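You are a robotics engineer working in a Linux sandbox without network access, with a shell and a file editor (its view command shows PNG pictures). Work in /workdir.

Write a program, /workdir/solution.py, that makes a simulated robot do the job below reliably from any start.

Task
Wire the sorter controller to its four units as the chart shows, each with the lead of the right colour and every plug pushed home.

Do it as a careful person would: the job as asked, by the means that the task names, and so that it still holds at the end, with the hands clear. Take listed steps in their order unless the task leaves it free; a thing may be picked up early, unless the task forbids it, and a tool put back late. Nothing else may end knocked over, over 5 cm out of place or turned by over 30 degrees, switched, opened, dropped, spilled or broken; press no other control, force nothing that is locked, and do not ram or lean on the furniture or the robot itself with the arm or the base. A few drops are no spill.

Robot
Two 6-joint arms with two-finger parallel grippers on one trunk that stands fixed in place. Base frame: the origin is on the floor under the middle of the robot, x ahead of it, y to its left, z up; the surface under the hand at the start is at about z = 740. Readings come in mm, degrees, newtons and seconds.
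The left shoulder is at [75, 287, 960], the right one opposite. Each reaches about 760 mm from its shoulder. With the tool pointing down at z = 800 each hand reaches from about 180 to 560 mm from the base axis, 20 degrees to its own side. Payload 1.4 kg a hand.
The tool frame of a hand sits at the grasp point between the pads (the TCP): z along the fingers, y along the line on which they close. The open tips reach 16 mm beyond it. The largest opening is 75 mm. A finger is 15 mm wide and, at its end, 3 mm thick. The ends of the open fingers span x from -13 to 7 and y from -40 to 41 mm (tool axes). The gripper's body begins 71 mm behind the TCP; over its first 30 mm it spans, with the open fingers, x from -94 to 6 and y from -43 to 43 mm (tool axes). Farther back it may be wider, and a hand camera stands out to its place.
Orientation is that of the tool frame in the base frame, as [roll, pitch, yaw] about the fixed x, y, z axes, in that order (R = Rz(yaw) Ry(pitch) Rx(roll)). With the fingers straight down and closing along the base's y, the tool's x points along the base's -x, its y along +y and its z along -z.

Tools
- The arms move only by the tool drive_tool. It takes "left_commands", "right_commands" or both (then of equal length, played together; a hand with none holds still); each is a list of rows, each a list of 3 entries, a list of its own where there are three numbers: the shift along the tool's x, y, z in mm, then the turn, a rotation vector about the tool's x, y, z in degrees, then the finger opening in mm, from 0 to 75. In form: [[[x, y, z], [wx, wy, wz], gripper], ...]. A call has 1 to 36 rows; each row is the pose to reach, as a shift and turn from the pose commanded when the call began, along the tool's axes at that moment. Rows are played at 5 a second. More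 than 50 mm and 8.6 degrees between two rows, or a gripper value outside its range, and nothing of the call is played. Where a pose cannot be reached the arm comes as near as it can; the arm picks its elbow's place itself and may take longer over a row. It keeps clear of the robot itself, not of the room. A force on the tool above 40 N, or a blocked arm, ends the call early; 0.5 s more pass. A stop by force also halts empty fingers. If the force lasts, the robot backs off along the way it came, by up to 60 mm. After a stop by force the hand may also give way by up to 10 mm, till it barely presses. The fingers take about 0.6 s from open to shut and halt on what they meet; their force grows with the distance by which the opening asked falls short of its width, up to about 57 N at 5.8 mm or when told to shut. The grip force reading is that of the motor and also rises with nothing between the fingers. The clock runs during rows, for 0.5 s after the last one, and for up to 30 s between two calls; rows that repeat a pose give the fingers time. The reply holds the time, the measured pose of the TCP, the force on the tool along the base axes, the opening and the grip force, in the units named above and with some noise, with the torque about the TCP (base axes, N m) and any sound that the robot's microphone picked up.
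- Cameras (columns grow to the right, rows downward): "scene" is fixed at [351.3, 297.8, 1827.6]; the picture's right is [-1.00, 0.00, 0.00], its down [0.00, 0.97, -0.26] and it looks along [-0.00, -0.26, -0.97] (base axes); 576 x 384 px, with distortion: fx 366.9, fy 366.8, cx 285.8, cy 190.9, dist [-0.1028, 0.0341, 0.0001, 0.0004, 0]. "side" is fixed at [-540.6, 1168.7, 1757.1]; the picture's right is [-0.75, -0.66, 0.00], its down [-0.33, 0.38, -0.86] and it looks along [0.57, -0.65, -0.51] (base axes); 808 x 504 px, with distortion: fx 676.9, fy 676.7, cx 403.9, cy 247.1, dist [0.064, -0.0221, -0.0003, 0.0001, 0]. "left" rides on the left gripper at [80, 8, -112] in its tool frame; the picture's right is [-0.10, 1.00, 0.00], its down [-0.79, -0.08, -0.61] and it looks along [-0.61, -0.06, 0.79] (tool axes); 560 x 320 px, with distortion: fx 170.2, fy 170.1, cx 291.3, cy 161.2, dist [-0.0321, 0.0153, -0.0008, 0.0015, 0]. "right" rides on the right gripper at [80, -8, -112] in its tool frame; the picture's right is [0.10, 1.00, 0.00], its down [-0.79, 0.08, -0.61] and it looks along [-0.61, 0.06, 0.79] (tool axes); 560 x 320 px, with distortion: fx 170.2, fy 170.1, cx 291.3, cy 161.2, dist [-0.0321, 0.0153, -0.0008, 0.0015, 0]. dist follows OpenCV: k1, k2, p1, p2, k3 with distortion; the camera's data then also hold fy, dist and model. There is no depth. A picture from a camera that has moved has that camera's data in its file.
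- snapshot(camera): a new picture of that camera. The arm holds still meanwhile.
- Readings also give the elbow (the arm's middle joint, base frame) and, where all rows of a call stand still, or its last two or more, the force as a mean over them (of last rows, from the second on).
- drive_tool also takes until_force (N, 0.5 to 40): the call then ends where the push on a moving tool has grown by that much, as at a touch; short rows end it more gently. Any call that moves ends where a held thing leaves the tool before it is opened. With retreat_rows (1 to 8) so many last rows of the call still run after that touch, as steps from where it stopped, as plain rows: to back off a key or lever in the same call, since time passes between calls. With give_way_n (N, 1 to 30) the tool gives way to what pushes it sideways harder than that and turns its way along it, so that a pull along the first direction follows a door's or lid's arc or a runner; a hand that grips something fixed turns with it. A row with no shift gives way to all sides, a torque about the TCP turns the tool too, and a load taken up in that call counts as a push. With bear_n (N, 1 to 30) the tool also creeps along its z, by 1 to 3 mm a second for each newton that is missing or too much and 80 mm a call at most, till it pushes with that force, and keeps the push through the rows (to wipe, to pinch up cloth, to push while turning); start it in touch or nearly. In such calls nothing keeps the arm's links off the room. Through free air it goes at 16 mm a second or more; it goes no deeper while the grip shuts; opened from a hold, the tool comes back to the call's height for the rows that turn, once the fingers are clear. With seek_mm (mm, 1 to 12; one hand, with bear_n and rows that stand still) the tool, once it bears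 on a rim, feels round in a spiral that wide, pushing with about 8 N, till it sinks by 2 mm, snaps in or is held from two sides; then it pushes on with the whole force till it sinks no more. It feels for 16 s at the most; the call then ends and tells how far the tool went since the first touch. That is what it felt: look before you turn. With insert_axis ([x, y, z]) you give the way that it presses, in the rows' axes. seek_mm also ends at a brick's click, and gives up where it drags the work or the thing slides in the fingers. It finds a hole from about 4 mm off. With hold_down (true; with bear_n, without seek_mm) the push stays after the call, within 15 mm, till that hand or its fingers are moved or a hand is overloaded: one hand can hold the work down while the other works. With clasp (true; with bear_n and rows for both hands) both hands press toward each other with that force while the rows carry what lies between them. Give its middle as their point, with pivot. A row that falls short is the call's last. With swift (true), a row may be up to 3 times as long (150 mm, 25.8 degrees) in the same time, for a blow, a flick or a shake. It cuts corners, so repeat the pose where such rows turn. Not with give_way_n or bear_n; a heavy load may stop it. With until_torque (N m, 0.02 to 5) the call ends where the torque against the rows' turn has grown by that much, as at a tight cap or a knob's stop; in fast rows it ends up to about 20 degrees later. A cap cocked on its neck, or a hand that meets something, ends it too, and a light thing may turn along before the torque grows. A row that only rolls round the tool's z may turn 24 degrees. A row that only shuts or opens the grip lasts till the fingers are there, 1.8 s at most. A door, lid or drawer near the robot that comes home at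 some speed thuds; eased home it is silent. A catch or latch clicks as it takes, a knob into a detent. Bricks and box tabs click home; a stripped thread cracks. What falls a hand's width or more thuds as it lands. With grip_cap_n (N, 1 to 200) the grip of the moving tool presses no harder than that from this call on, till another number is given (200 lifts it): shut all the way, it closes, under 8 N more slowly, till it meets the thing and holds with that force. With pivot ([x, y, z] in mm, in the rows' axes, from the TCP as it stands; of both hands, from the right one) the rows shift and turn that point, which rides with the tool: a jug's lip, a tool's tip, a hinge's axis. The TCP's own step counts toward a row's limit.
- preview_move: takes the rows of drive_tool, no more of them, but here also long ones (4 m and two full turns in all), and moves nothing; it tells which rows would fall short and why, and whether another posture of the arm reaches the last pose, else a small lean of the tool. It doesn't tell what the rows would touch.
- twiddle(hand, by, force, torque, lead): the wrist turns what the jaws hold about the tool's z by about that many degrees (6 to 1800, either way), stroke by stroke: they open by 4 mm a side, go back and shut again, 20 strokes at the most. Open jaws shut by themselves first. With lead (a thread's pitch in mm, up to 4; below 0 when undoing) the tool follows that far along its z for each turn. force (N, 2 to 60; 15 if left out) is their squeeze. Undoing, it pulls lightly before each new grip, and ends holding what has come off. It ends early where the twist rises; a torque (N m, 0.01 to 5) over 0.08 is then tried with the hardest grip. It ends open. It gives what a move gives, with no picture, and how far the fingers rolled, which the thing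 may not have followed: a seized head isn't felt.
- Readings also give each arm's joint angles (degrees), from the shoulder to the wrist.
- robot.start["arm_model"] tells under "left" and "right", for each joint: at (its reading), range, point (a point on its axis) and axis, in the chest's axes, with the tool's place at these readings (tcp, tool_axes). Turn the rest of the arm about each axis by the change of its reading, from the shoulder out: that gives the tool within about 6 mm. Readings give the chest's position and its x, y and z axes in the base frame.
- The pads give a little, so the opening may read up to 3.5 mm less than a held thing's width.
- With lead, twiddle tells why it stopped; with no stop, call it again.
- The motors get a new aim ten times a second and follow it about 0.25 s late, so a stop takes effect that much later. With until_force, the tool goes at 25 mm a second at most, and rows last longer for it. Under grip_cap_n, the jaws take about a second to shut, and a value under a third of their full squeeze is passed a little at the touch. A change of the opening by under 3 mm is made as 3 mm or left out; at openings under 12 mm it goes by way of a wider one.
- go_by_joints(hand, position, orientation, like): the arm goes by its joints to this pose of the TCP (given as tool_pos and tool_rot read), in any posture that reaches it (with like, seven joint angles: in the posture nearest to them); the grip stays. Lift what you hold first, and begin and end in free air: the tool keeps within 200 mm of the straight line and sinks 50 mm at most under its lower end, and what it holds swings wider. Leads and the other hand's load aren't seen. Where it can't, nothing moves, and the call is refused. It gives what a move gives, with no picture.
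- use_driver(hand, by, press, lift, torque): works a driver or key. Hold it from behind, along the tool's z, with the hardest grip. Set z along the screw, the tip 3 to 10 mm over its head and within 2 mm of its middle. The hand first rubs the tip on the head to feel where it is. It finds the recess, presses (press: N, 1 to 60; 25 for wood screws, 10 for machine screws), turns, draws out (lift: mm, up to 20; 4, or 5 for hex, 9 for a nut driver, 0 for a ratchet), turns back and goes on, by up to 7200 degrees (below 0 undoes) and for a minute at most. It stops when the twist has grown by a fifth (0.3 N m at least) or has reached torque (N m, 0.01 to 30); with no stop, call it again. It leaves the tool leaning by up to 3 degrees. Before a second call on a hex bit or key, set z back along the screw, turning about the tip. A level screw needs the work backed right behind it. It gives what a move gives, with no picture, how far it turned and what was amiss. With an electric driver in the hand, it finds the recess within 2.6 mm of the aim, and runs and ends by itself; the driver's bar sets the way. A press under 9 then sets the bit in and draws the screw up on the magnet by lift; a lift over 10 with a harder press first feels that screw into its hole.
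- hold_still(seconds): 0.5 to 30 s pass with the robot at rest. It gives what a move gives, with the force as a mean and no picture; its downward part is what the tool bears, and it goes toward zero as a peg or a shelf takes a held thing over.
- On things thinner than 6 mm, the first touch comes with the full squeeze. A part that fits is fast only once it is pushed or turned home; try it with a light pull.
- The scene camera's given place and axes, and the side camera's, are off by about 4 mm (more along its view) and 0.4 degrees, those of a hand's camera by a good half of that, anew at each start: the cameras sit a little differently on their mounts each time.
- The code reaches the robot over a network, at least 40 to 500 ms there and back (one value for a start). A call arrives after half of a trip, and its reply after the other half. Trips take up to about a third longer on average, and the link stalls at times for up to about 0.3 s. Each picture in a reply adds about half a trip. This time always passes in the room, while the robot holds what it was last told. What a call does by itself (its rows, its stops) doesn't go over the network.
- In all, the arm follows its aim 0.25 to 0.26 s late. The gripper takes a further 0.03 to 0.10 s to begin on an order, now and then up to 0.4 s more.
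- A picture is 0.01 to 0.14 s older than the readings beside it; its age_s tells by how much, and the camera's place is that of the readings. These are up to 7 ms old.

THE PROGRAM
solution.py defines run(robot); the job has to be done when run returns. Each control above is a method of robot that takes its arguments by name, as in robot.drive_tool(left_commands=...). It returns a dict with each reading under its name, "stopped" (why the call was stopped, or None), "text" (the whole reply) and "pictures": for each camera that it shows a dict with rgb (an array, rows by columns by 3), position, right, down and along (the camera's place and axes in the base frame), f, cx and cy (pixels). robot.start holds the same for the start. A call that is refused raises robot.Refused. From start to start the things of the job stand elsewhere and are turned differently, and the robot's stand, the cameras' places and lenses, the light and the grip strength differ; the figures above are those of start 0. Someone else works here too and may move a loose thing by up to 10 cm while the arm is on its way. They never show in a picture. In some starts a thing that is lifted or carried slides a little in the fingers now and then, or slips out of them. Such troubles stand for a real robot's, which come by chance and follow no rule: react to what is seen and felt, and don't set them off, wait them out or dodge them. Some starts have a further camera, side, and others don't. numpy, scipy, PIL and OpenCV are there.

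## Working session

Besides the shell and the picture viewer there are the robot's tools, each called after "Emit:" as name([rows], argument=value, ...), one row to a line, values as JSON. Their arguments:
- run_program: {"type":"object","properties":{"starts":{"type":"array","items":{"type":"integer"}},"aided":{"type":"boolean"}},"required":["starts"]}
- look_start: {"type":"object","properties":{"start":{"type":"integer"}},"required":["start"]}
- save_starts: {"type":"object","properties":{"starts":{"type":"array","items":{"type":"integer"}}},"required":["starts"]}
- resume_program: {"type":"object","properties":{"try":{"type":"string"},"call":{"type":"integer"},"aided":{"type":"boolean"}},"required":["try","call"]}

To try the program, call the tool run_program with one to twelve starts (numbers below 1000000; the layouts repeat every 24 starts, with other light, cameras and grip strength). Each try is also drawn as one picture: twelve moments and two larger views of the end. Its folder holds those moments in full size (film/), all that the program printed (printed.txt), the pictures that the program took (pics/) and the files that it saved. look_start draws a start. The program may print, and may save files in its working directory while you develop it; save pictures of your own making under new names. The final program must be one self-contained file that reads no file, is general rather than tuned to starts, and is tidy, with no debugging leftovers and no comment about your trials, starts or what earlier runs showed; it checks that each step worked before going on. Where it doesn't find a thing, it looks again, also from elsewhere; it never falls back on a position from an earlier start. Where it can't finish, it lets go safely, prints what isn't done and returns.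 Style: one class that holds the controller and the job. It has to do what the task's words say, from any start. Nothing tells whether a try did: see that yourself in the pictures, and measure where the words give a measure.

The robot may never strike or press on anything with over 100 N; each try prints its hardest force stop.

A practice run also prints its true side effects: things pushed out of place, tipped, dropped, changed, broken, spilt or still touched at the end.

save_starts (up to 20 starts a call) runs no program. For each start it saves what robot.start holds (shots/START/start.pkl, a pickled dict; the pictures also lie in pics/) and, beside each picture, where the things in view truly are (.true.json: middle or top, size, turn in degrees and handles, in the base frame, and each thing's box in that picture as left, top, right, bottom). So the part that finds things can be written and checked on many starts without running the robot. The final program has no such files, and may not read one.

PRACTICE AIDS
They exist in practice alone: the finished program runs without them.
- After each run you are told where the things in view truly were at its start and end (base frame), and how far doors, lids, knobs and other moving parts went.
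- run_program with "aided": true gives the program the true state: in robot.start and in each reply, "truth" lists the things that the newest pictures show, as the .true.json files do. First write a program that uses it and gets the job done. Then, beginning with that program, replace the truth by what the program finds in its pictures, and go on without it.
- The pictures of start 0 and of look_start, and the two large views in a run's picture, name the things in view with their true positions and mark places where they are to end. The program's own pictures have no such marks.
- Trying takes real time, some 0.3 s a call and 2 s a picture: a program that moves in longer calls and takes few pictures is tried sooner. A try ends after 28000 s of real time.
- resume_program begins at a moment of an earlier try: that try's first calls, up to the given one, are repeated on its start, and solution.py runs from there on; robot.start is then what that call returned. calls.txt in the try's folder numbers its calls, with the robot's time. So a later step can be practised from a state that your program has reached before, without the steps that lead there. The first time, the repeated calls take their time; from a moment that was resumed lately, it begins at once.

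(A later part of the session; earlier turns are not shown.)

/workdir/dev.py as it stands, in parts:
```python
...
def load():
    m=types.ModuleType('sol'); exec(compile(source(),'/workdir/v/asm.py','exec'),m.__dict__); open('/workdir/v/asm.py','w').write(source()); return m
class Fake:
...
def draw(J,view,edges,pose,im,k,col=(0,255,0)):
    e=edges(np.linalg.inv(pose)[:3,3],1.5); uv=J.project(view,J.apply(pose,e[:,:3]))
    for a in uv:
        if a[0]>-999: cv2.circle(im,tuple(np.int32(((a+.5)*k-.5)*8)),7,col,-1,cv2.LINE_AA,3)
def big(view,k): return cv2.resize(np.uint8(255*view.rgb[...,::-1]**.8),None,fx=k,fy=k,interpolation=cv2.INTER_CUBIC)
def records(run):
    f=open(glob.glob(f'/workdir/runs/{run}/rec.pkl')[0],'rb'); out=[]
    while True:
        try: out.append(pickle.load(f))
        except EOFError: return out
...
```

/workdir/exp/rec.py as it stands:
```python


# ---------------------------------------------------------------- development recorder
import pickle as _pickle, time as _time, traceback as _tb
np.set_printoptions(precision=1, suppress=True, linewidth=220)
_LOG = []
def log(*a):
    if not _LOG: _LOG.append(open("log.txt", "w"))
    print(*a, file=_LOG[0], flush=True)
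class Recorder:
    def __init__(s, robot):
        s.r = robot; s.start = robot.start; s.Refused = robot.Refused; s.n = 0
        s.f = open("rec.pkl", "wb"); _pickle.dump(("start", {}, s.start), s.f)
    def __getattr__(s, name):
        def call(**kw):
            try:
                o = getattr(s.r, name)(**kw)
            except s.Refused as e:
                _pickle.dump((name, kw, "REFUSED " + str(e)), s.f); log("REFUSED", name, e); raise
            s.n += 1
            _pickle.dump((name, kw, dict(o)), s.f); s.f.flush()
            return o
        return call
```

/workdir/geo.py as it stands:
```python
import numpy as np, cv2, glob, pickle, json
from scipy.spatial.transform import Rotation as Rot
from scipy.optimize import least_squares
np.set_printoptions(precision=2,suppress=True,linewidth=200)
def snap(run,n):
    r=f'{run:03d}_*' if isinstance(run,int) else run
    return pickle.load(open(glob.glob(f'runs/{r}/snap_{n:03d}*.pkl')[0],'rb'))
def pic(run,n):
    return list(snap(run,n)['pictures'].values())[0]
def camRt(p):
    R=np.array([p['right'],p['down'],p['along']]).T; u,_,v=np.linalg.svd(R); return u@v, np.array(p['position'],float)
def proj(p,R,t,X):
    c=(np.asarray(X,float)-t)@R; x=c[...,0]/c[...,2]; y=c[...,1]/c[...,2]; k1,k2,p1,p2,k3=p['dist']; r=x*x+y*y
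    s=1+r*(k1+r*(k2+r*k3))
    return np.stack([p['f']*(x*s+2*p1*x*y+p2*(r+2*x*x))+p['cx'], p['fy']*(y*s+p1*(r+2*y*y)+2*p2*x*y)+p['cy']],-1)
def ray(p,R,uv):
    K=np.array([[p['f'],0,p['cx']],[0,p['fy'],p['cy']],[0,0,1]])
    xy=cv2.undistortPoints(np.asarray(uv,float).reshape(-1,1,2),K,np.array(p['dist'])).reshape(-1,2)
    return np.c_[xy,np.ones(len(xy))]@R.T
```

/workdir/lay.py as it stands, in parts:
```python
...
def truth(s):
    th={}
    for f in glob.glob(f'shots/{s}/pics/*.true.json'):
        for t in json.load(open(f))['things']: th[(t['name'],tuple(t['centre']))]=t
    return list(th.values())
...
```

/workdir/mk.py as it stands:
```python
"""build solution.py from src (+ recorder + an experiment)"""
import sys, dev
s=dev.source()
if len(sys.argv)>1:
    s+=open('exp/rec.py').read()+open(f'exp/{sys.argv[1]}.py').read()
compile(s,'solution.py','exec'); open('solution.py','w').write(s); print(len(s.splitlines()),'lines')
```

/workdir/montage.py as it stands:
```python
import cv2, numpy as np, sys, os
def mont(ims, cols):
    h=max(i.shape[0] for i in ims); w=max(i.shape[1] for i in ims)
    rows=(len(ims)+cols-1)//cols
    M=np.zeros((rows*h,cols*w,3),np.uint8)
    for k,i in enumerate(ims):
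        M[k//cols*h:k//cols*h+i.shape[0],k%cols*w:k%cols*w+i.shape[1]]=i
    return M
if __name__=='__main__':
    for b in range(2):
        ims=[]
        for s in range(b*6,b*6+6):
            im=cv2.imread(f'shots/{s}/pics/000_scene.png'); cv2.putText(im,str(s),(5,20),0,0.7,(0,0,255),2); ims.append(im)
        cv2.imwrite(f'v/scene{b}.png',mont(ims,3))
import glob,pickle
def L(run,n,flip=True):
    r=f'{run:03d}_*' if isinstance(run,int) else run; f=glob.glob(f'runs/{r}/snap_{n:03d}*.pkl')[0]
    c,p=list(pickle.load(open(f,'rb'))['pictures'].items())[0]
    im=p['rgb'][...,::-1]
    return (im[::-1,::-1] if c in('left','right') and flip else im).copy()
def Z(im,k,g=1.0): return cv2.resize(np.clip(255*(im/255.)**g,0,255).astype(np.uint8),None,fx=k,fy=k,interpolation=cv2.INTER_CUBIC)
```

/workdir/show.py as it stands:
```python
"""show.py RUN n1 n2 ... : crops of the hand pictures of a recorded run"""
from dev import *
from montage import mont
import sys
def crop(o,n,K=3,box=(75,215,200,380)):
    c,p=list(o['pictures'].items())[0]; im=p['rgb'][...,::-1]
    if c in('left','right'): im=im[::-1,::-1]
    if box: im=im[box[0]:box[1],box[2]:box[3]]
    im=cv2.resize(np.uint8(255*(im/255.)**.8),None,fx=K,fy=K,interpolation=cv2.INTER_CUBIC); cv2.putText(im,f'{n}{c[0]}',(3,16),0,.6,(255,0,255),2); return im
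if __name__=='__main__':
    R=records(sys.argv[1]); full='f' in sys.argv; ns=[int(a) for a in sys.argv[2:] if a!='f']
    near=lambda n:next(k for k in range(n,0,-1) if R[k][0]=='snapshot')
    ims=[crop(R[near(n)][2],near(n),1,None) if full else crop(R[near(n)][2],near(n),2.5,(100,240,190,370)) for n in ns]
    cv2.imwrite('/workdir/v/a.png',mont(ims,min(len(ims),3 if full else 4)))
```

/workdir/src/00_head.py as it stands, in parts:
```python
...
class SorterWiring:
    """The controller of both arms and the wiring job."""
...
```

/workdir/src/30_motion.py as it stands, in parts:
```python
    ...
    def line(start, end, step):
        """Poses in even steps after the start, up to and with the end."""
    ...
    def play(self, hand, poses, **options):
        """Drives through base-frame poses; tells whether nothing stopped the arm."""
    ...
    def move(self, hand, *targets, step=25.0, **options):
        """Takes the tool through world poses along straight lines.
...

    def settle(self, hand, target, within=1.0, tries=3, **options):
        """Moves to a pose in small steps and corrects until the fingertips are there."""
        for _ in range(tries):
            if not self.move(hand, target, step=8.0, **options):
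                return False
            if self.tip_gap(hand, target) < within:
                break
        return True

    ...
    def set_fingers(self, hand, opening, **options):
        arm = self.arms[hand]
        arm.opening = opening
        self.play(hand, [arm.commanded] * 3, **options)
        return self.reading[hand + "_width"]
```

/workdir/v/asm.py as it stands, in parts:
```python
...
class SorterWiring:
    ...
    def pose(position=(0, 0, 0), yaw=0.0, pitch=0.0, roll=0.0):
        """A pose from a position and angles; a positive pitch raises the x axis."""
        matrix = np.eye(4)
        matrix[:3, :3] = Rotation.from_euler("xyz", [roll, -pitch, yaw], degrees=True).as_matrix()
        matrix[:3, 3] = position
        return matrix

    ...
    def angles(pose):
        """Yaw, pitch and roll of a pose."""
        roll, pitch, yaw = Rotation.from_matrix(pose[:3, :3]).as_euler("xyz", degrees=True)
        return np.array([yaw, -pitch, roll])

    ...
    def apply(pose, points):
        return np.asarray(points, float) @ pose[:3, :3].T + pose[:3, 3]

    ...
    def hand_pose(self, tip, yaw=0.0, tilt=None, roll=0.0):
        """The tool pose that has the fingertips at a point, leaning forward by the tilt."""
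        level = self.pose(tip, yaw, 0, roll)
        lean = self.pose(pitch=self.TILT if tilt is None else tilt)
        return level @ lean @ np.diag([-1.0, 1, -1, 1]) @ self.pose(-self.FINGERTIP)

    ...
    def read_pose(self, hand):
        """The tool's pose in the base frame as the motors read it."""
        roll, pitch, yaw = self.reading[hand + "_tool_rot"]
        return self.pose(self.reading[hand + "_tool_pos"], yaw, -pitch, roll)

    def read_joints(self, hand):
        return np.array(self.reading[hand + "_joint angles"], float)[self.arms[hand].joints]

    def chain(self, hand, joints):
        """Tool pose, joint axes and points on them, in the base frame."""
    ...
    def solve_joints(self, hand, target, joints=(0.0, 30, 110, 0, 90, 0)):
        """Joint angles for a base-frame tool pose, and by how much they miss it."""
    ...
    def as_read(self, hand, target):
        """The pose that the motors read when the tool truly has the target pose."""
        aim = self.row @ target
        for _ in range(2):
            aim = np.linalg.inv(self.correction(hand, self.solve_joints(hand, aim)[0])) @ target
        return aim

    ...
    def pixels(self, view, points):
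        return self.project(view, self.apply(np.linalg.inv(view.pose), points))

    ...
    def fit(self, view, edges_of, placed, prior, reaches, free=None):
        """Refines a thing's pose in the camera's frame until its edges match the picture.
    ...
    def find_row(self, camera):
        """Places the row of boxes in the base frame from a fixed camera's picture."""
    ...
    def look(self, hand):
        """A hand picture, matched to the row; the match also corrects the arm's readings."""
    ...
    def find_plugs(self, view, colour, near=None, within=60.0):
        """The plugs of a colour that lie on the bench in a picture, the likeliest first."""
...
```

View /workdir/v/a.png

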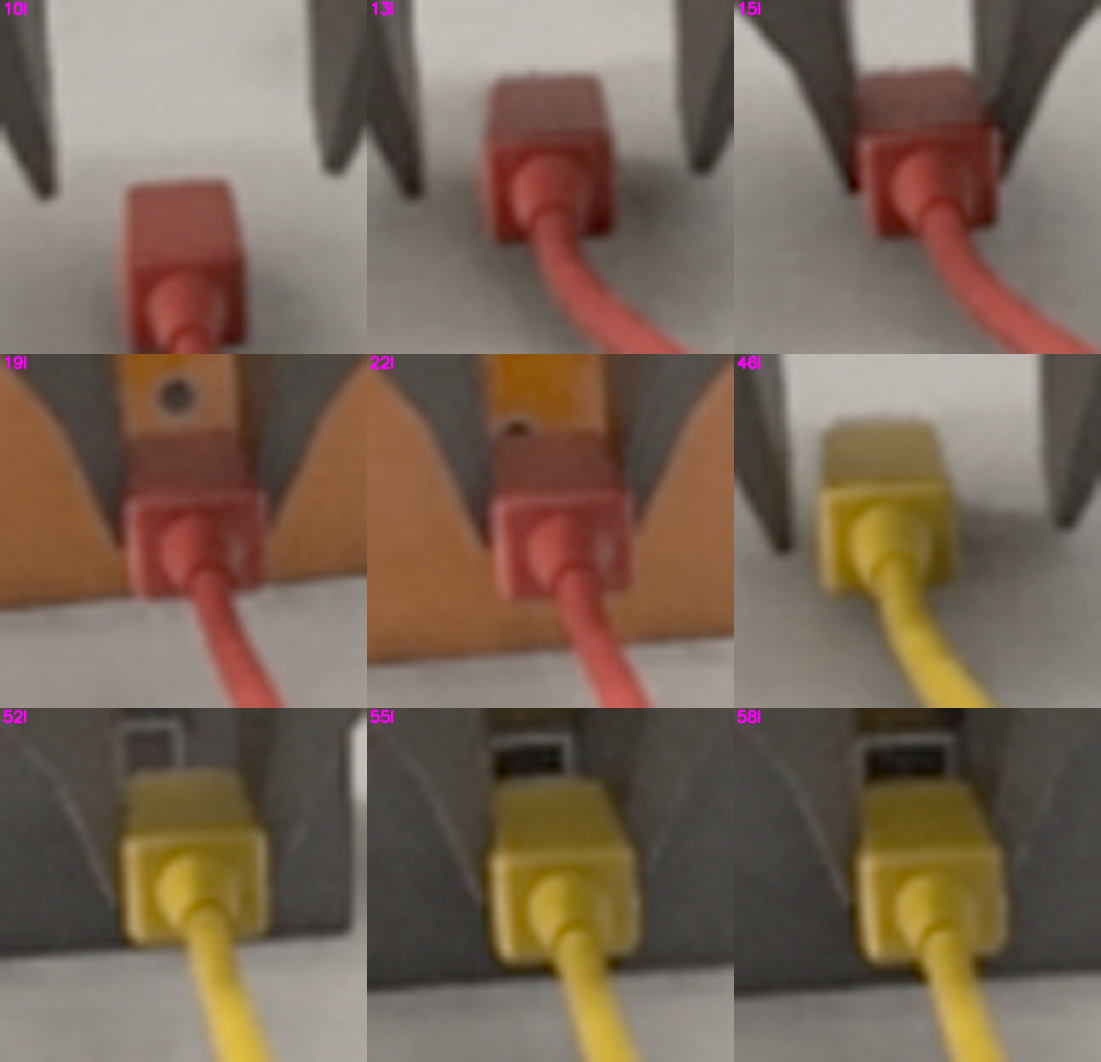

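```bash
cd /workdir && python3 - <<'E'
p='/workdir/src/00_head.py'; s=open(p).read()
s=s.replace('''    DROOP =''','''    STIFFNESS = np.array([80.0, 80, 80, 10, 10, 10])  # N m for each radian
    DROOP =''')
open(p,'w').write(s)
p='/workdir/src/30_motion.py'; s=open(p).read()
s=s.replace('''    def settle(''','''    def press(self, hand, target, point, force, rows=3):
        """Commands what makes the soft arm hold a world pose and push at a point with a force."""
        aim = self.as_read(hand, target)
        joints = self.solve_joints(hand, aim, self.read_joints(hand))[0]
        tool, axes, points = self.chain(hand, joints)
        to_base = tool @ np.linalg.inv(target)
        torques = np.cross(axes, self.apply(to_base, point) - points) @ to_base[:3, :3] @ force / 1000
        lead = np.degrees(torques / self.STIFFNESS) + self.DROOP
        command = self.chain(hand, joints + lead)[0] @ np.linalg.inv(tool) @ aim
        return self.play(hand, self.line(self.arms[hand].commanded, command, 6.0) + [command] * rows)

    def settle(''')
open(p,'w').write(s)
E
cat > exp/e1.py <<'E'
def f1(a): return '[' + ' '.join('%.1f' % x for x in a) + ']'
def st(J, h, tag, target=None):
    T = J.tool(h); r = J.reading
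    log(J.robot.n, tag, 'tip', f1(J.apply(T, J.FINGERTIP)), '' if target is None else 'err ' + f1(J.apply(T, J.FINGERTIP) - J.apply(target, J.FINGERTIP)) + f1(J.angles(T @ np.linalg.inv(target))),
        'F', r[h + '_wrist_force'], 'w', r[h + '_width'], r['stopped'] or '', r.get('sound', ''))
def refine(J, v, p):
    prior = np.diag([0.03, 0.03, 0.07, 2, 2, 0.7]) ** 2
    f = J.fit(v, J.plug_edges, np.linalg.inv(v.pose) @ p.pose, prior, (3, 2, 1.5))
    P = v.pose @ f.pose
    log('   plug', round(p.score, 2), f1(P[:3, 3]), f1(J.angles(P)), round(f.agree, 2))
    return P
def held(J, h, grip):
    v = J.look(h)
    prior = np.diag([0.02, 0.05, 0.02, 2, 1.5, 2]) ** 2
    f = J.fit(v, J.plug_edges, np.linalg.inv(v.on_tool) @ grip, prior, (3, 2, 1.5), np.ones_like(v.free))
    Q = v.pose @ f.pose; log(J.robot.n, '  held', f1(Q[:3, 3]), f1(J.angles(Q)), round(f.agree, 2), f1(f.twist[3:]), round(v.match.agree, 2))
    return v.on_tool @ f.pose
def run(robot):
    J = SorterWiring(Recorder(robot)); h = 'left'
    J.row, sc = J.find_row("scene")
    J.arms[h].opening = 34
    J.move(h, J.hand_pose((-170, 300, 200), 0, 30), J.hand_pose((-165, 280, 125), 0, 30))
    for colour, sock in (('red', 'GATES'), ('yellow', 'SENSOR')):
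        J.move(h, J.hand_pose((-165, 280, 125), 0, 30))
        v = J.look(h)
        p = max(J.find_plugs(v, colour), key=lambda p: p.pose[1, 3] * (p.score > 1.6))
        P = p.pose
        for back, up in ((15, 40), (6, 18), (0, 1.5)):
            yaw = J.angles(P)[0]; G = J.pose((P[0, 3], P[1, 3], 0), yaw)
            T = J.hand_pose(J.apply(G, (-20 - back, 0, up)), yaw)
            J.move(h, T, step=20 if up == 40 else 6)
            v = J.look(h); st(J, h, f'looked {v.match.agree:.2f}', T)
            ps = J.find_plugs(v, colour, P[:2, 3])
            if ps: P = refine(J, v, ps[0])
        J.set_fingers(h, 0); st(J, h, 'shut')
        grip = held(J, h, np.linalg.inv(J.tool(h)) @ P)
        J.move(h, J.pose((-10, 0, 35)) @ J.tool(h), step=10)
        S = lambda x: J.pose((x, J.SOCKETS[sock], J.SOCKET_Z))
        for back in (40, 22, 16):
            T = S(-back) @ np.linalg.inv(grip)
            J.move(h, T, step=15 if back == 40 else 5); st(J, h, f'stand {back}', T)
            grip = held(J, h, grip)
        T = S(-J.PIN[colour] - 1) @ np.linalg.inv(grip)
        J.settle(h, T, 0.6); st(J, h, 'at rim', T)
        for F in (2, 4, 6, 9, 12, 16, 20, 25, 30, 15, 0):
            x = (J.tool(h) @ grip)[0, 3]
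            T = S(x) @ np.linalg.inv(grip)
            J.press(h, T, S(x)[:3, 3], np.array([F, 0, 0.])); Q = J.tool(h) @ grip
            q = J.solve_joints(h, J.read_pose(h), J.read_joints(h))[0]; Tq, ax, pt = J.chain(h, q); r = J.reading
            tau = -(np.cross(ax, Tq[:3, 3] - pt) @ r[h + '_wrist_force'] / 1000 + ax @ r[h + '_wrist_torque'])
            log(J.robot.n, 'F', F, f1(Q[:3, 3] - S(0)[:3, 3]), f1(J.angles(Q)), r[h + '_wrist_force'], 'lag', f1(J.solve_joints(h, J.arms[h].commanded, q)[0] - q), 'tau', f1(tau), r['stopped'] or '', [k for k in r if 'sound' in k or 'hear' in k], [l for l in r['text'].splitlines() if 'click' in l or 'sound' in l])
            if F in (6, 16, 30, 0): held(J, h, grip)
        J.set_fingers(h, 30); st(J, h, 'opened', T)
        J.move(h, J.pose((-25, 0, 30)) @ J.tool(h), step=8); v = J.look(h)
        J.move(h, J.hand_pose((-20, J.SOCKETS[sock] - 60, 75), -50, 30)); v = J.look(h)
        J.arms[h].opening = 34
E
python3 mk.py e1
```

```text
769 lines
```

Emit:
run_program(starts=[2])

```text
start 2: the program ran to its end; ended at 160 s after 81 calls; force stops 0; side effects: none; picture: runs/009_start2/film.png
truly, at the start (base frame, mm): yellow lead middle [332.0, 160.0, 743.0]; yellow plug middle [441.0, 344.0, 747.0], turned -96.0 degrees; yellow plug middle [400.0, -44.0, 747.0], turned -96.0 degrees; red lead middle [387.0, 143.0, 743.0]; red plug middle [447.0, 289.0, 747.0], turned -89.0 degrees; red plug middle [452.0, -1.0, 747.0], turned -89.0 degrees; white lead middle [304.0, -298.0, 713.0]; white plug middle [404.0, -121.0, 749.0], turned -97.0 degrees; white plug middle [355.0, -509.0, 752.0], turned -115.0 degrees; blue lead middle [394.0, -271.0, 743.0]; blue plug middle [498.0, -151.0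, 747.0], turned -107.0 degrees; blue plug middle [413.0, -429.0, 747.0], turned -107.0 degrees
truly, at the end (base frame, mm): yellow lead middle [339.0, 79.0, 745.0]; yellow plug middle [523.0, 195.0, 779.0], turned -91.0 degrees; yellow plug middle [385.0, -75.0, 747.0], turned -86.0 degrees; red lead middle [402.0, 44.0, 743.0]; red plug middle [504.0, 106.0, 747.0], turned -139.0 degrees; red plug middle [462.0, -45.0, 747.0], turned -56.0 degrees; white lead middle [304.0, -298.0, 713.0]; white plug middle [404.0, -121.0, 749.0], turned -97.0 degrees; white plug middle [355.0, -509.0, 752.0], turned -115.0 degrees; blue lead middle [394.0, -271.0, 743.0]; blue plug middle [498.0, -151.0, 747.0], turned -107.0 degrees; blue plug middle [413.0, -429.0, 747.0], turned -107.0 degrees; scrap tray middle [608.0, 480.0, 755.0], turned -90.0 degrees; wiring chart middle [786.0, -212.0, 873.0], turned -108.0 degrees
```

```bash
cd /workdir && cat runs/009_start2/log.txt | cut -c1-260
```

```text
6 looked 0.94 tip [-114.1 375.3 39.9] err [-0.2 -6.0 -0.1][-0.3 -0.5 -0.5] F [-0.1, -0.5, 1.0] w 34.2  
   plug 1.99 [-77.4 384.6 6.5] [3.4 -0.2 -0.2] 0.8
8 looked 0.81 tip [-106.3 385.4 20.1] err [-2.9 2.3 2.1][1.0 -0.3 0.4] F [-2.0, -0.1, 1.2] w 34.2  
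   plug 2.0 [-76.9 385.3 6.5] [3.4 0.4 0.3] 0.86
10 looked 0.87 tip [-95.1 384.2 1.6] err [1.7 0.0 0.1][-0.4 0.5 -0.3] F [0.2, -0.2, 1.7] w 34.2  
   plug 1.93 [-78.2 385.9 7.4] [3.7 0.2 0.4] 0.73
11 shut tip [-94.6 384.6 2.0]  F [-1.3, 0.5, 1.3] w 15.2  
12   held [-77.6 384.8 7.6] [3.1 0.2 0.6] 0.78 [0.6 -1.4 0.6] 0.88
14 stand 40 tip [-59.3 187.3 30.6] err [-2.3 1.3 -1.2][0.1 -0.2 0.3] F [-1.4, 1.9, 1.0] w 15.0  
15   held [-39.9 186.7 35.2] [-1.1 -2.0 0.5] 0.86 [-0.2 0.1 -0.5] 0.9
16 stand 22 tip [-38.3 185.8 32.5] err [0.3 0.2 0.8][0.2 0.1 0.2] F [-2.8, 0.6, 0.4] w 15.0  
17   held [-22.6 182.6 38.4] [-0.2 -0.0 0.4] 0.78 [0.3 -0.3 -0.1] 0.89
18 stand 16 tip [-31.4 186.0 33.6] err [1.6 0.1 1.8][0.0 0.3 0.1] F [-1.7, 1.0, 0.9] w 15.0  
19   held [-14.3 185.2 39.0] [0.1 -0.3 0.2] 0.8 [-0.0 0.3 -0.4] 0.9
22 at rim tip [-31.3 187.2 29.4] err [-3.5 1.6 -2.5][-0.1 -0.6 0.3] F [1.3, -0.4, -1.2] w 15.0  
23 F 2 [-6.2 -0.6 3.0] [0.3 1.5 -0.4] [0.3, -0.4, -0.7] lag [-0.0 -0.6 -0.2 -0.6 0.4 0.3] tau [-0.1 -0.2 -0.0 0.0 0.1 -0.0]  [] []
24 F 4 [-3.9 0.4 5.2] [0.4 1.0 -0.1] [-7.3, 1.2, 1.8] lag [-0.6 0.2 -1.6 -3.8 0.9 -0.1] tau [-1.0 -0.2 -1.9 -1.1 0.2 0.0]  [] []
25 F 6 [-3.2 0.7 5.6] [0.3 0.7 0.1] [-7.4, 0.5, 1.4] lag [-1.0 0.1 -2.1 -6.5 1.7 -0.0] tau [-1.4 -0.4 -2.0 -1.2 0.3 0.0]  [] []
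26   held [-5.4 184.5 43.0] [0.3 2.1 -0.2] 0.89 [0.0 0.1 0.7] 0.9
27 F 9 [-4.3 0.3 5.4] [0.1 0.6 -0.0] [-10.0, 1.3, 0.2] lag [-1.4 -0.3 -2.6 -10.0 3.1 0.2] tau [-1.6 -1.5 -3.5 -2.0 0.4 0.1]  [] []
28 F 12 [-3.3 0.9 5.9] [0.2 0.7 -0.0] [-12.5, 1.1, 1.9] lag [-1.8 -0.6 -3.5 -13.2 4.1 0.2] tau [-2.2 -1.0 -3.7 -2.2 0.5 0.1]  [] []
29 F 16 [-14.5 2.7 -2.0] [-0.4 -2.2 0.5] [0.8, -0.3, 0.2] lag [0.0 0.0 0.0 0.0 0.0 0.0] tau [-0.0 0.2 0.3 0.1 0.0 0.0] stopped in row 9 (left hand): the arm was blocked; the commanded pose is now the measured one [] []
30   held [-12.1 187.3 37.5] [-0.2 -4.3 0.6] 0.83 [1.3 -1.3 1.5] 0.91
31 F 20 [-11.6 5.5 4.2] [0.3 0.4 -0.1] [-0.4, -0.4, 0.5] lag [0.0 0.0 0.0 0.0 0.0 0.0] tau [-0.3 0.2 0.0 -0.0 0.1 -0.1] stopped in row 30 (left hand): the arm was blocked; the commanded pose is now the measured one [] []
32 F 25 [-17.6 12.1 6.1] [0.4 -0.3 1.2] [-2.5, 0.5, 0.2] lag [0.0 0.0 0.0 0.0 0.0 0.0] tau [-0.3 -0.3 -0.8 -0.5 0.1 0.0] stopped in row 36 (left hand): the arm was blocked; the commanded pose is now the measured one [] []
33 F 30 [-17.4 19.0 16.7] [1.8 3.1 1.6] [-1.7, 1.5, 0.4] lag [0.0 0.0 0.0 0.0 0.0 0.0] tau [0.3 -0.1 -0.7 -0.4 -0.1 0.1] stopped in row 36 (left hand): the arm was blocked; the commanded pose is now the measured one [] []
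34   held [-20.2 204.5 49.9] [1.8 2.4 2.1] 0.48 [-0.3 -0.1 -2.1] 0.94
35 F 15 [-3.4 16.6 25.1] [2.7 5.8 2.1] [-23.7, 5.0, 5.3] lag [-1.6 0.7 -5.3 -13.3 0.7 1.7] tau [-2.4 -0.7 -6.5 -3.8 0.0 0.3]  [] []
36 F 0 [-7.8 4.0 1.3] [0.2 0.1 1.4] [-7.2, 2.7, 2.2] lag [-0.4 0.8 -1.1 -0.3 -1.4 0.3] tau [-0.3 -0.1 -2.1 -1.3 -0.1 0.1]  [] []
37   held [-5.8 188.1 42.5] [0.5 1.8 0.8] 0.87 [-0.5 -0.0 1.0] 0.92
38 opened tip [-13.8 185.0 39.6] err [6.5 -0.6 7.6][0.3 1.7 0.3] F [-5.1, 1.5, 2.3] w 30.0  
46 looked 0.91 tip [-112.2 437.8 36.6] err [6.6 -3.7 -3.4][1.2 -0.1 -3.0] F [-0.5, -0.7, 1.6] w 34.0  
   plug 2.09 [-86.9 439.9 6.6] [-6.6 -0.0 0.0] 0.54
48 looked 0.85 tip [-115.1 438.5 7.6] err [-2.4 -4.4 -10.4][-0.3 -0.9 -0.9] F [-1.4, 0.0, 2.4] w 34.0  
   plug 1.97 [-85.9 440.2 7.3] [-5.2 0.5 0.9] 0.7
50 looked 0.84 tip [-113.7 438.6 0.2] err [-7.9 -3.4 -1.3][-0.3 -1.1 -1.2] F [-11.0, -1.0, 15.8] w 33.8  
   plug 1.94 [-88.6 440.4 7.2] [-4.5 -1.2 0.4] 0.55
51 shut tip [-109.2 442.5 0.2]  F [-5.4, -0.4, 9.8] w 15.0  
52   held [-87.0 440.4 7.7] [-5.2 -1.9 0.9] 0.83 [1.8 -0.7 0.5] 0.86
54 stand 40 tip [-63.8 299.9 36.5] err [-1.5 9.0 7.0][-0.8 -0.8 2.3] F [-1.2, 1.5, 0.2] w 15.0  
55   held [-41.1 296.6 44.3] [-1.2 0.1 2.6] 0.81 [0.2 -0.1 0.2] 0.83
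56 stand 22 tip [-45.2 291.3 28.7] err [-0.6 0.4 -1.0][0.8 -0.4 0.2] F [-1.4, -0.3, 0.0] w 15.0  
57   held [-22.1 288.9 36.8] [0.6 0.8 0.4] 0.82 [0.7 0.2 0.2] 0.92
58 stand 16 tip [-39.8 289.4 28.6] err [-0.3 -1.3 -1.3][0.1 -0.1 -0.2] F [-2.1, 1.1, 0.2] w 15.0  
59   held [-14.9 288.2 36.3] [0.2 0.8 -0.0] 0.86 [1.2 -0.1 0.0] 0.92
61 at rim tip [-39.1 291.2 30.5] err [-0.2 0.4 0.2][-0.0 -0.1 -0.1] F [-1.7, -0.4, 0.2] w 15.0  
62 F 2 [-9.7 0.0 2.0] [0.5 1.3 -0.4] [-5.4, 0.8, 0.9] lag [-0.1 -0.3 -1.0 -0.9 0.2 -0.3] tau [-0.3 -0.6 -1.9 -1.1 0.1 0.1]  [] []
63 F 4 [-7.4 1.3 2.5] [0.8 1.6 -0.2] [-7.9, 1.0, -0.2] lag [-0.3 -0.1 -2.5 -2.8 0.1 -0.5] tau [-0.4 -1.5 -3.2 -1.8 0.2 0.0]  [] []
64 F 6 [-5.0 1.9 3.1] [1.0 1.8 -0.1] [-7.2, 1.3, -1.6] lag [-0.5 -0.2 -3.2 -5.1 0.4 -0.6] tau [-0.2 -2.1 -3.6 -2.0 0.1 0.1]  [] []
65   held [-6.2 290.6 39.2] [1.1 2.5 0.0] 0.82 [0.6 -0.2 -0.3] 0.84
66 F 9 [-4.7 1.2 2.5] [0.7 1.7 -0.1] [-11.0, 1.0, -0.8] lag [-0.8 -0.8 -4.1 -8.9 1.1 -0.4] tau [-0.7 -2.3 -4.7 -2.6 0.2 0.1]  [] []
67 F 12 [-8.2 -0.4 0.1] [0.5 0.5 -0.2] [1.2, -0.8, -3.2] lag [0.0 0.0 0.0 0.0 0.0 0.0] tau [-0.3 -1.3 -0.5 -0.2 0.1 0.0] stopped in row 8 (left hand): the arm was blocked; the commanded pose is now the measured one [] []
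68 F 16 [-8.2 -0.3 0.3] [0.1 0.8 -0.3] [1.4, -0.6, -5.2] lag [0.0 0.0 0.0 0.0 0.0 0.0] tau [-0.2 -2.2 -1.1 -0.5 0.2 0.0] stopped in row 27 (left hand): the arm was blocked; the commanded pose is now the measured one [] []
69   held [-6.4 290.4 38.3] [0.8 0.9 -0.0] 0.76 [0.7 0.0 -0.5] 0.91
70 F 20 [-6.9 0.6 1.1] [-0.2 0.9 -0.2] [1.3, -1.1, -3.4] lag [0.0 0.0 0.0 0.0 0.0 0.0] tau [-0.4 -1.4 -0.6 -0.3 0.3 -0.1] stopped in row 33 (left hand): the arm was blocked; the commanded pose is now the measured one [] []
71 F 25 [-3.5 0.6 1.3] [-0.4 1.6 -0.2] [3.0, -0.7, -4.3] lag [0.0 0.0 0.0 0.0 0.0 0.0] tau [0.0 -1.7 -0.4 -0.2 0.1 -0.0] stopped in row 36 (left hand): the arm was blocked; the commanded pose is now the measured one [] []
72 F 30 [-3.6 0.7 3.0] [-0.8 3.7 -1.0] [2.4, 0.3, -4.8] lag [0.0 0.0 0.0 0.0 0.0 0.0] tau [0.5 -1.9 -0.7 -0.3 -0.2 0.1] stopped in row 36 (left hand): the arm was blocked; the commanded pose is now the measured one [] []
73   held [-2.7 290.7 38.4] [-0.2 1.0 -1.0] 0.85 [0.6 -0.0 -2.1] 0.89
74 F 15 [-3.0 0.3 2.3] [-1.1 1.0 0.6] [0.3, -1.3, -3.2] lag [0.0 0.0 0.0 0.0 0.0 0.0] tau [-0.5 -1.2 -0.6 -0.2 0.0 0.1] stopped in row 26 (left hand): the arm was blocked; the commanded pose is now the measured one [] []
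75 F 0 [-3.0 0.3 2.0] [-0.9 0.7 0.6] [-3.1, 0.1, -1.0] lag [-0.0 0.5 -0.9 0.9 -0.0 1.2] tau [-0.4 -0.7 -1.2 -0.5 -0.0 0.2]  [] []
76   held [-2.6 290.7 38.5] [-0.3 -1.8 0.5] 0.82 [0.2 0.3 -1.8] 0.92
77 opened tip [-26.1 291.2 33.4] err [1.8 0.3 3.2][-0.4 0.8 0.1] F [-2.1, 0.7, 0.3] w 30.0  
```

```bash
cd /workdir && python3 show.py 009_start2 19 26 30 37 40 42 59 65 69 76 79 81 && python3 - <<'E'
from dev import *
R=records('009_start2')
for n in (29,39,41,43,45,47):
    print(n,R[n][0],[l for l in R[n][2]['text'].splitlines() if not l.startswith(('left_','right_','chest'))], len(R[n][1].get('left_commands',[])))
E
sed -n 22,32p runs/009_start2/calls.txt
```

```text
29 drive_tool ['t: 38.7', "left joints allow a turn about the tool's z of: [140.0, -90.0]", 'stops so far: 1', 'stopped in row 9 (left hand): the arm was blocked; the commanded pose is now the measured one'] 9
39 drive_tool ['t: 76.1', "left joints allow a turn about the tool's z of: [140.0, -90.0]", 'stops so far: 4'] 6
41 drive_tool ['t: 79.6', "left joints allow a turn about the tool's z of: [100.0, -140.0]", 'stops so far: 4'] 13
43 drive_tool ['t: 82.8', "left joints allow a turn about the tool's z of: [150.0, -100.0]", 'stops so far: 4'] 12
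45 drive_tool ['t: 86.2', "left joints allow a turn about the tool's z of: [110.0, -130.0]", 'stops so far: 4'] 11
47 drive_tool ['t: 88.2', "left joints allow a turn about the tool's z of: [100.0, -140.0]", 'stops so far: 4'] 5
22 25.5 s drive_tool
23 27.3 s drive_tool
24 29.3 s drive_tool
25 31.1 s drive_tool
26 31.2 s snapshot
27 33.5 s drive_tool
28 35.8 s drive_tool
29 38.7 s drive_tool
30 38.8 s snapshot
31 46.0 s drive_tool
32 54.3 s drive_tool
```

View /workdir/v/a.png

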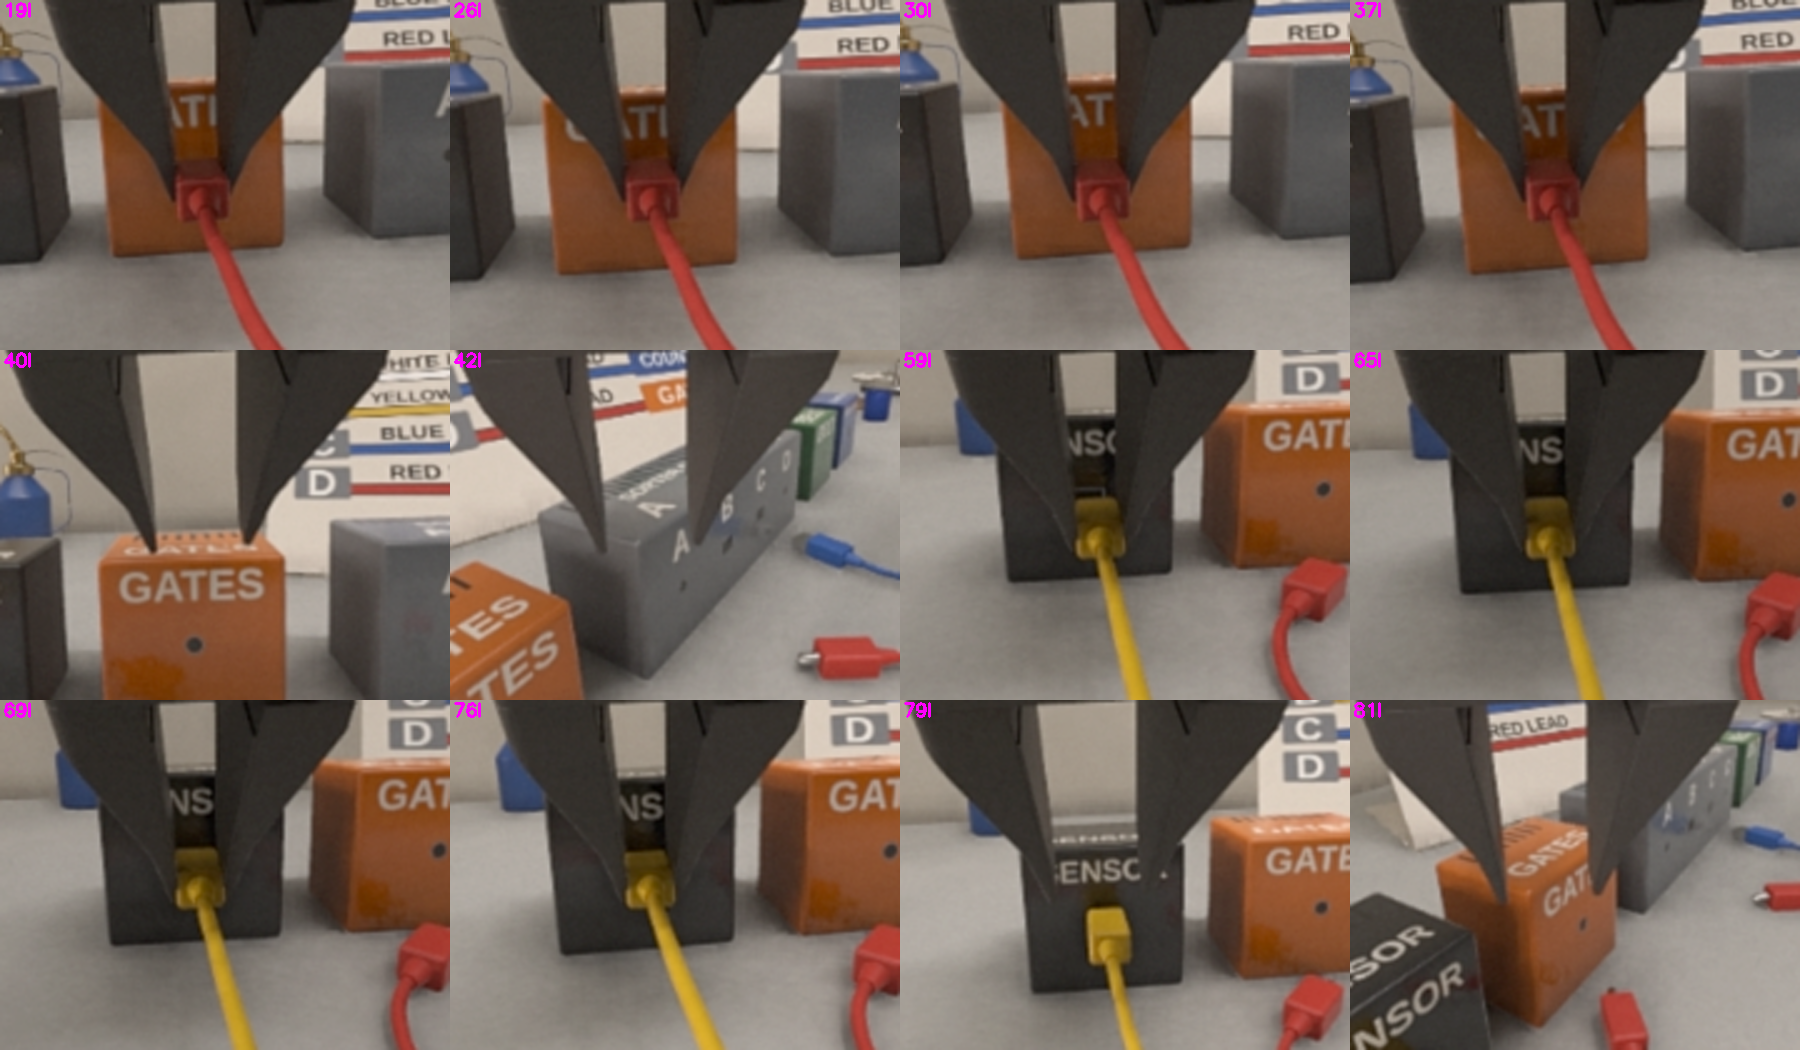

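```bash
cd /workdir && cat >> dev.py <<'E'
def replay_views(m,run,upto=10**9):
    """runs look() over every hand picture of a recorded run"""
    R=records(run); f=Fake(R[0][2]); J=m.SorterWiring(f); out={}
    for n,(name,kw,o) in enumerate(R[:upto+1]):
        if n==0 or isinstance(o,str): continue
        if name=='snapshot':
            f.next=o
            if kw['camera']=='scene': J.row,_=J.find_row('scene')
            elif kw['camera'] in J.HANDS: out[n]=J.look(kw['camera']); out[n].tool=J.tool(kw['camera']); out[n].reading=J.reading
        elif 't' in o: J.reading=o
    return J,out
def zoom(J,v,P,K=8,size=(300,220),extra=()):
    im=big(v,K); 
    raw=im.copy(); draw(J,v,J.plug_edges,np.linalg.inv(v.pose)@P,im,K)
    for pts in extra:
        for a in J.pixels(v,J.apply(P,pts)): cv2.circle(im,tuple(np.int32((a+.5)*K)),2,(255,0,255),-1)
    c=np.int32(J.pixels(v,J.apply(P,[(-14,0,0)]))[0]*K); c=np.clip(c,size,[560*K-size[0],320*K-size[1]])
    return [i[c[1]-size[1]:c[1]+size[1],c[0]-size[0]:c[0]+size[0]][::-1,::-1] for i in (raw,im)]
E
cat > t_d.py <<'E'
from dev import *
from montage import mont
m=load(); J,V=replay_views(m,'009_start2'); ims=[]
for n in (42,81,79):
    v=V[n]; print(n,v.match.agree)
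    for p in J.find_plugs(v,'red')[:1]+(J.find_plugs(v,'yellow')[:1] if n==42 else []):
        f=J.fit(v,J.plug_edges,np.linalg.inv(v.pose)@p.pose,np.diag([0.03, 0.03, 0.07, 2, 2, 0.7]) ** 2,(3,2,1.5)); P=v.pose@f.pose; print(p.colour,P[:3,3],J.angles(P),f.agree,p.range)
        ims+=zoom(J,v,P,10,extra=[[(x,0,0) for x in (0,5,10,13,-42)]])
cv2.imwrite('v/a.png',cv2.resize(mont(ims,4),None,fx=.75,fy=.75))
E
python3 t_d.py
```

```text
42 0.8463219227967953
red [-63.85  55.78   6.59] [34.32  0.77  0.18] 0.49999999999999983 234.50511515030686
yellow [-136.53   22.86    6.52] [-25.93  -0.4    0.11] 0.806338028169014 262.4857126926745
81 0.7690079652425779
red [-24.15 193.71   6.77] [-53.24  -0.4   -0.88] 0.6264367816091955 215.198757625472
79 0.9320066334991708
red [-21.73 193.45   6.39] [-47.38   0.97   1.35] 0.808080808080808 227.4552362170566
```

View /workdir/v/a.png

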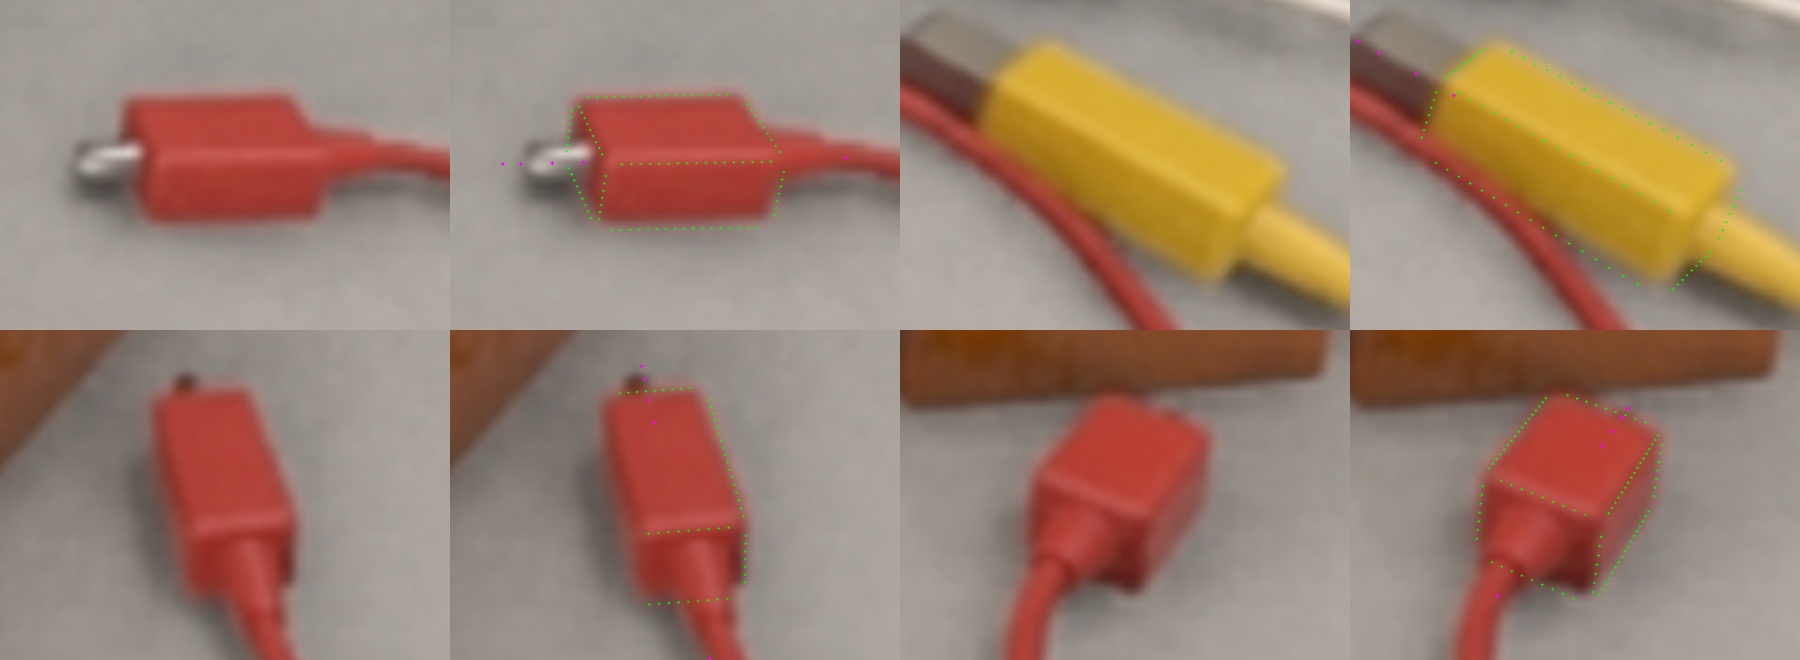

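```bash
cd /workdir && cat > t_scale.py <<'E'
from dev import *
import lay
from scipy.optimize import least_squares
m=load(); O=[]
for s in range(12):
    J,V=replay_views(m,f'007_start{s}'); T=[t for t in lay.truth(s) if 'plug' in t['name']]
    for n,v in V.items():
        for c in ('red','yellow','blue'):
            for p in J.find_plugs(v,c):
                if p.score<1.8 or p.range>380: continue
                f=J.fit(v,J.plug_edges,np.linalg.inv(v.pose)@p.pose,np.diag([0.03, 0.03, 0.07, 8,8,8]) ** 2,(2,2,1.5)); P=v.pose@f.pose
                cen=J.apply(J.row@P,((J.PIN[c]-28)/2,0,0))
                tt=min([t for t in T if t['name'].startswith(c)],key=lambda t:np.linalg.norm(cen-t['centre']))
                if tt['centre'][2]>747.5 or f.agree<.65: continue
                a=np.radians(tt['yaw']+90); X=np.array(tt['centre'])-J.PIN[c]/2*np.array([np.cos(a),np.sin(a),0])
                O.append((s,X,v.pose[:3,3],J.apply(P,(-14,0,0)),J.row[:2,3]))
pickle.dump(O,open('v/O.pkl','wb'))
def res(x,full=False):
    out=[];rr=[]
    for s,X,e,P,r0 in O:
        o=x[3+3*s:6+3*s]; d=X[:2]-r0-o[:2]; a=np.radians(o[2]); d=np.array([d[0]*np.cos(a)+d[1]*np.sin(a),-d[0]*np.sin(a)+d[1]*np.cos(a)])
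        Q=np.r_[d/x[0],7+x[1]+x[2]*d[0]/100]; u=(P-e)/np.linalg.norm(P-e); w=(Q-e)/np.linalg.norm(Q-e)
        out+=list((u-w)*170); rr.append(np.linalg.norm(P-e)/np.linalg.norm(Q-e))
    return rr if full else np.r_[out,x[5::3]/1.0]
r=least_squares(res,np.r_[1,0,0,np.zeros(36)],loss='soft_l1',f_scale=.5)
sd=np.sqrt(np.diag(np.linalg.pinv(r.jac.T@r.jac)))*.5
print(len(O),'scale %.4f z0 %.2f slope %.2f'%tuple(r.x[:3]),sd[:3]*100,'rms',np.std(r.fun),'range ratio',np.median(res(r.x,True)))
for s in range(12): print(s,[o for o in O if o[0]==s][0][4]+r.x[3+3*s:5+3*s],r.x[5+3*s].round(2))
E
python3 t_scale.py
```

```text
114 scale 0.9995 z0 -0.08 slope -0.35 [ 0.04 33.98 36.04] rms 0.1950557485152836 range ratio 1.0254112936323179
0 [483.36 -45.48] -0.06
1 [532.66 104.66] -0.12
2 [532.76 -95.63] -0.09
3 [482.55   4.76] -0.0
4 [483.07 -45.81] -0.11
5 [532.55   4.34] -0.18
6 [532.93  54.74] -0.05
7 [483.16   3.79] -0.24
8 [482.83  54.42] -0.04
9 [483.19   4.6 ] 0.04
10 [483.64   4.67] -0.09
11 [483.26  53.9 ] -0.31
```

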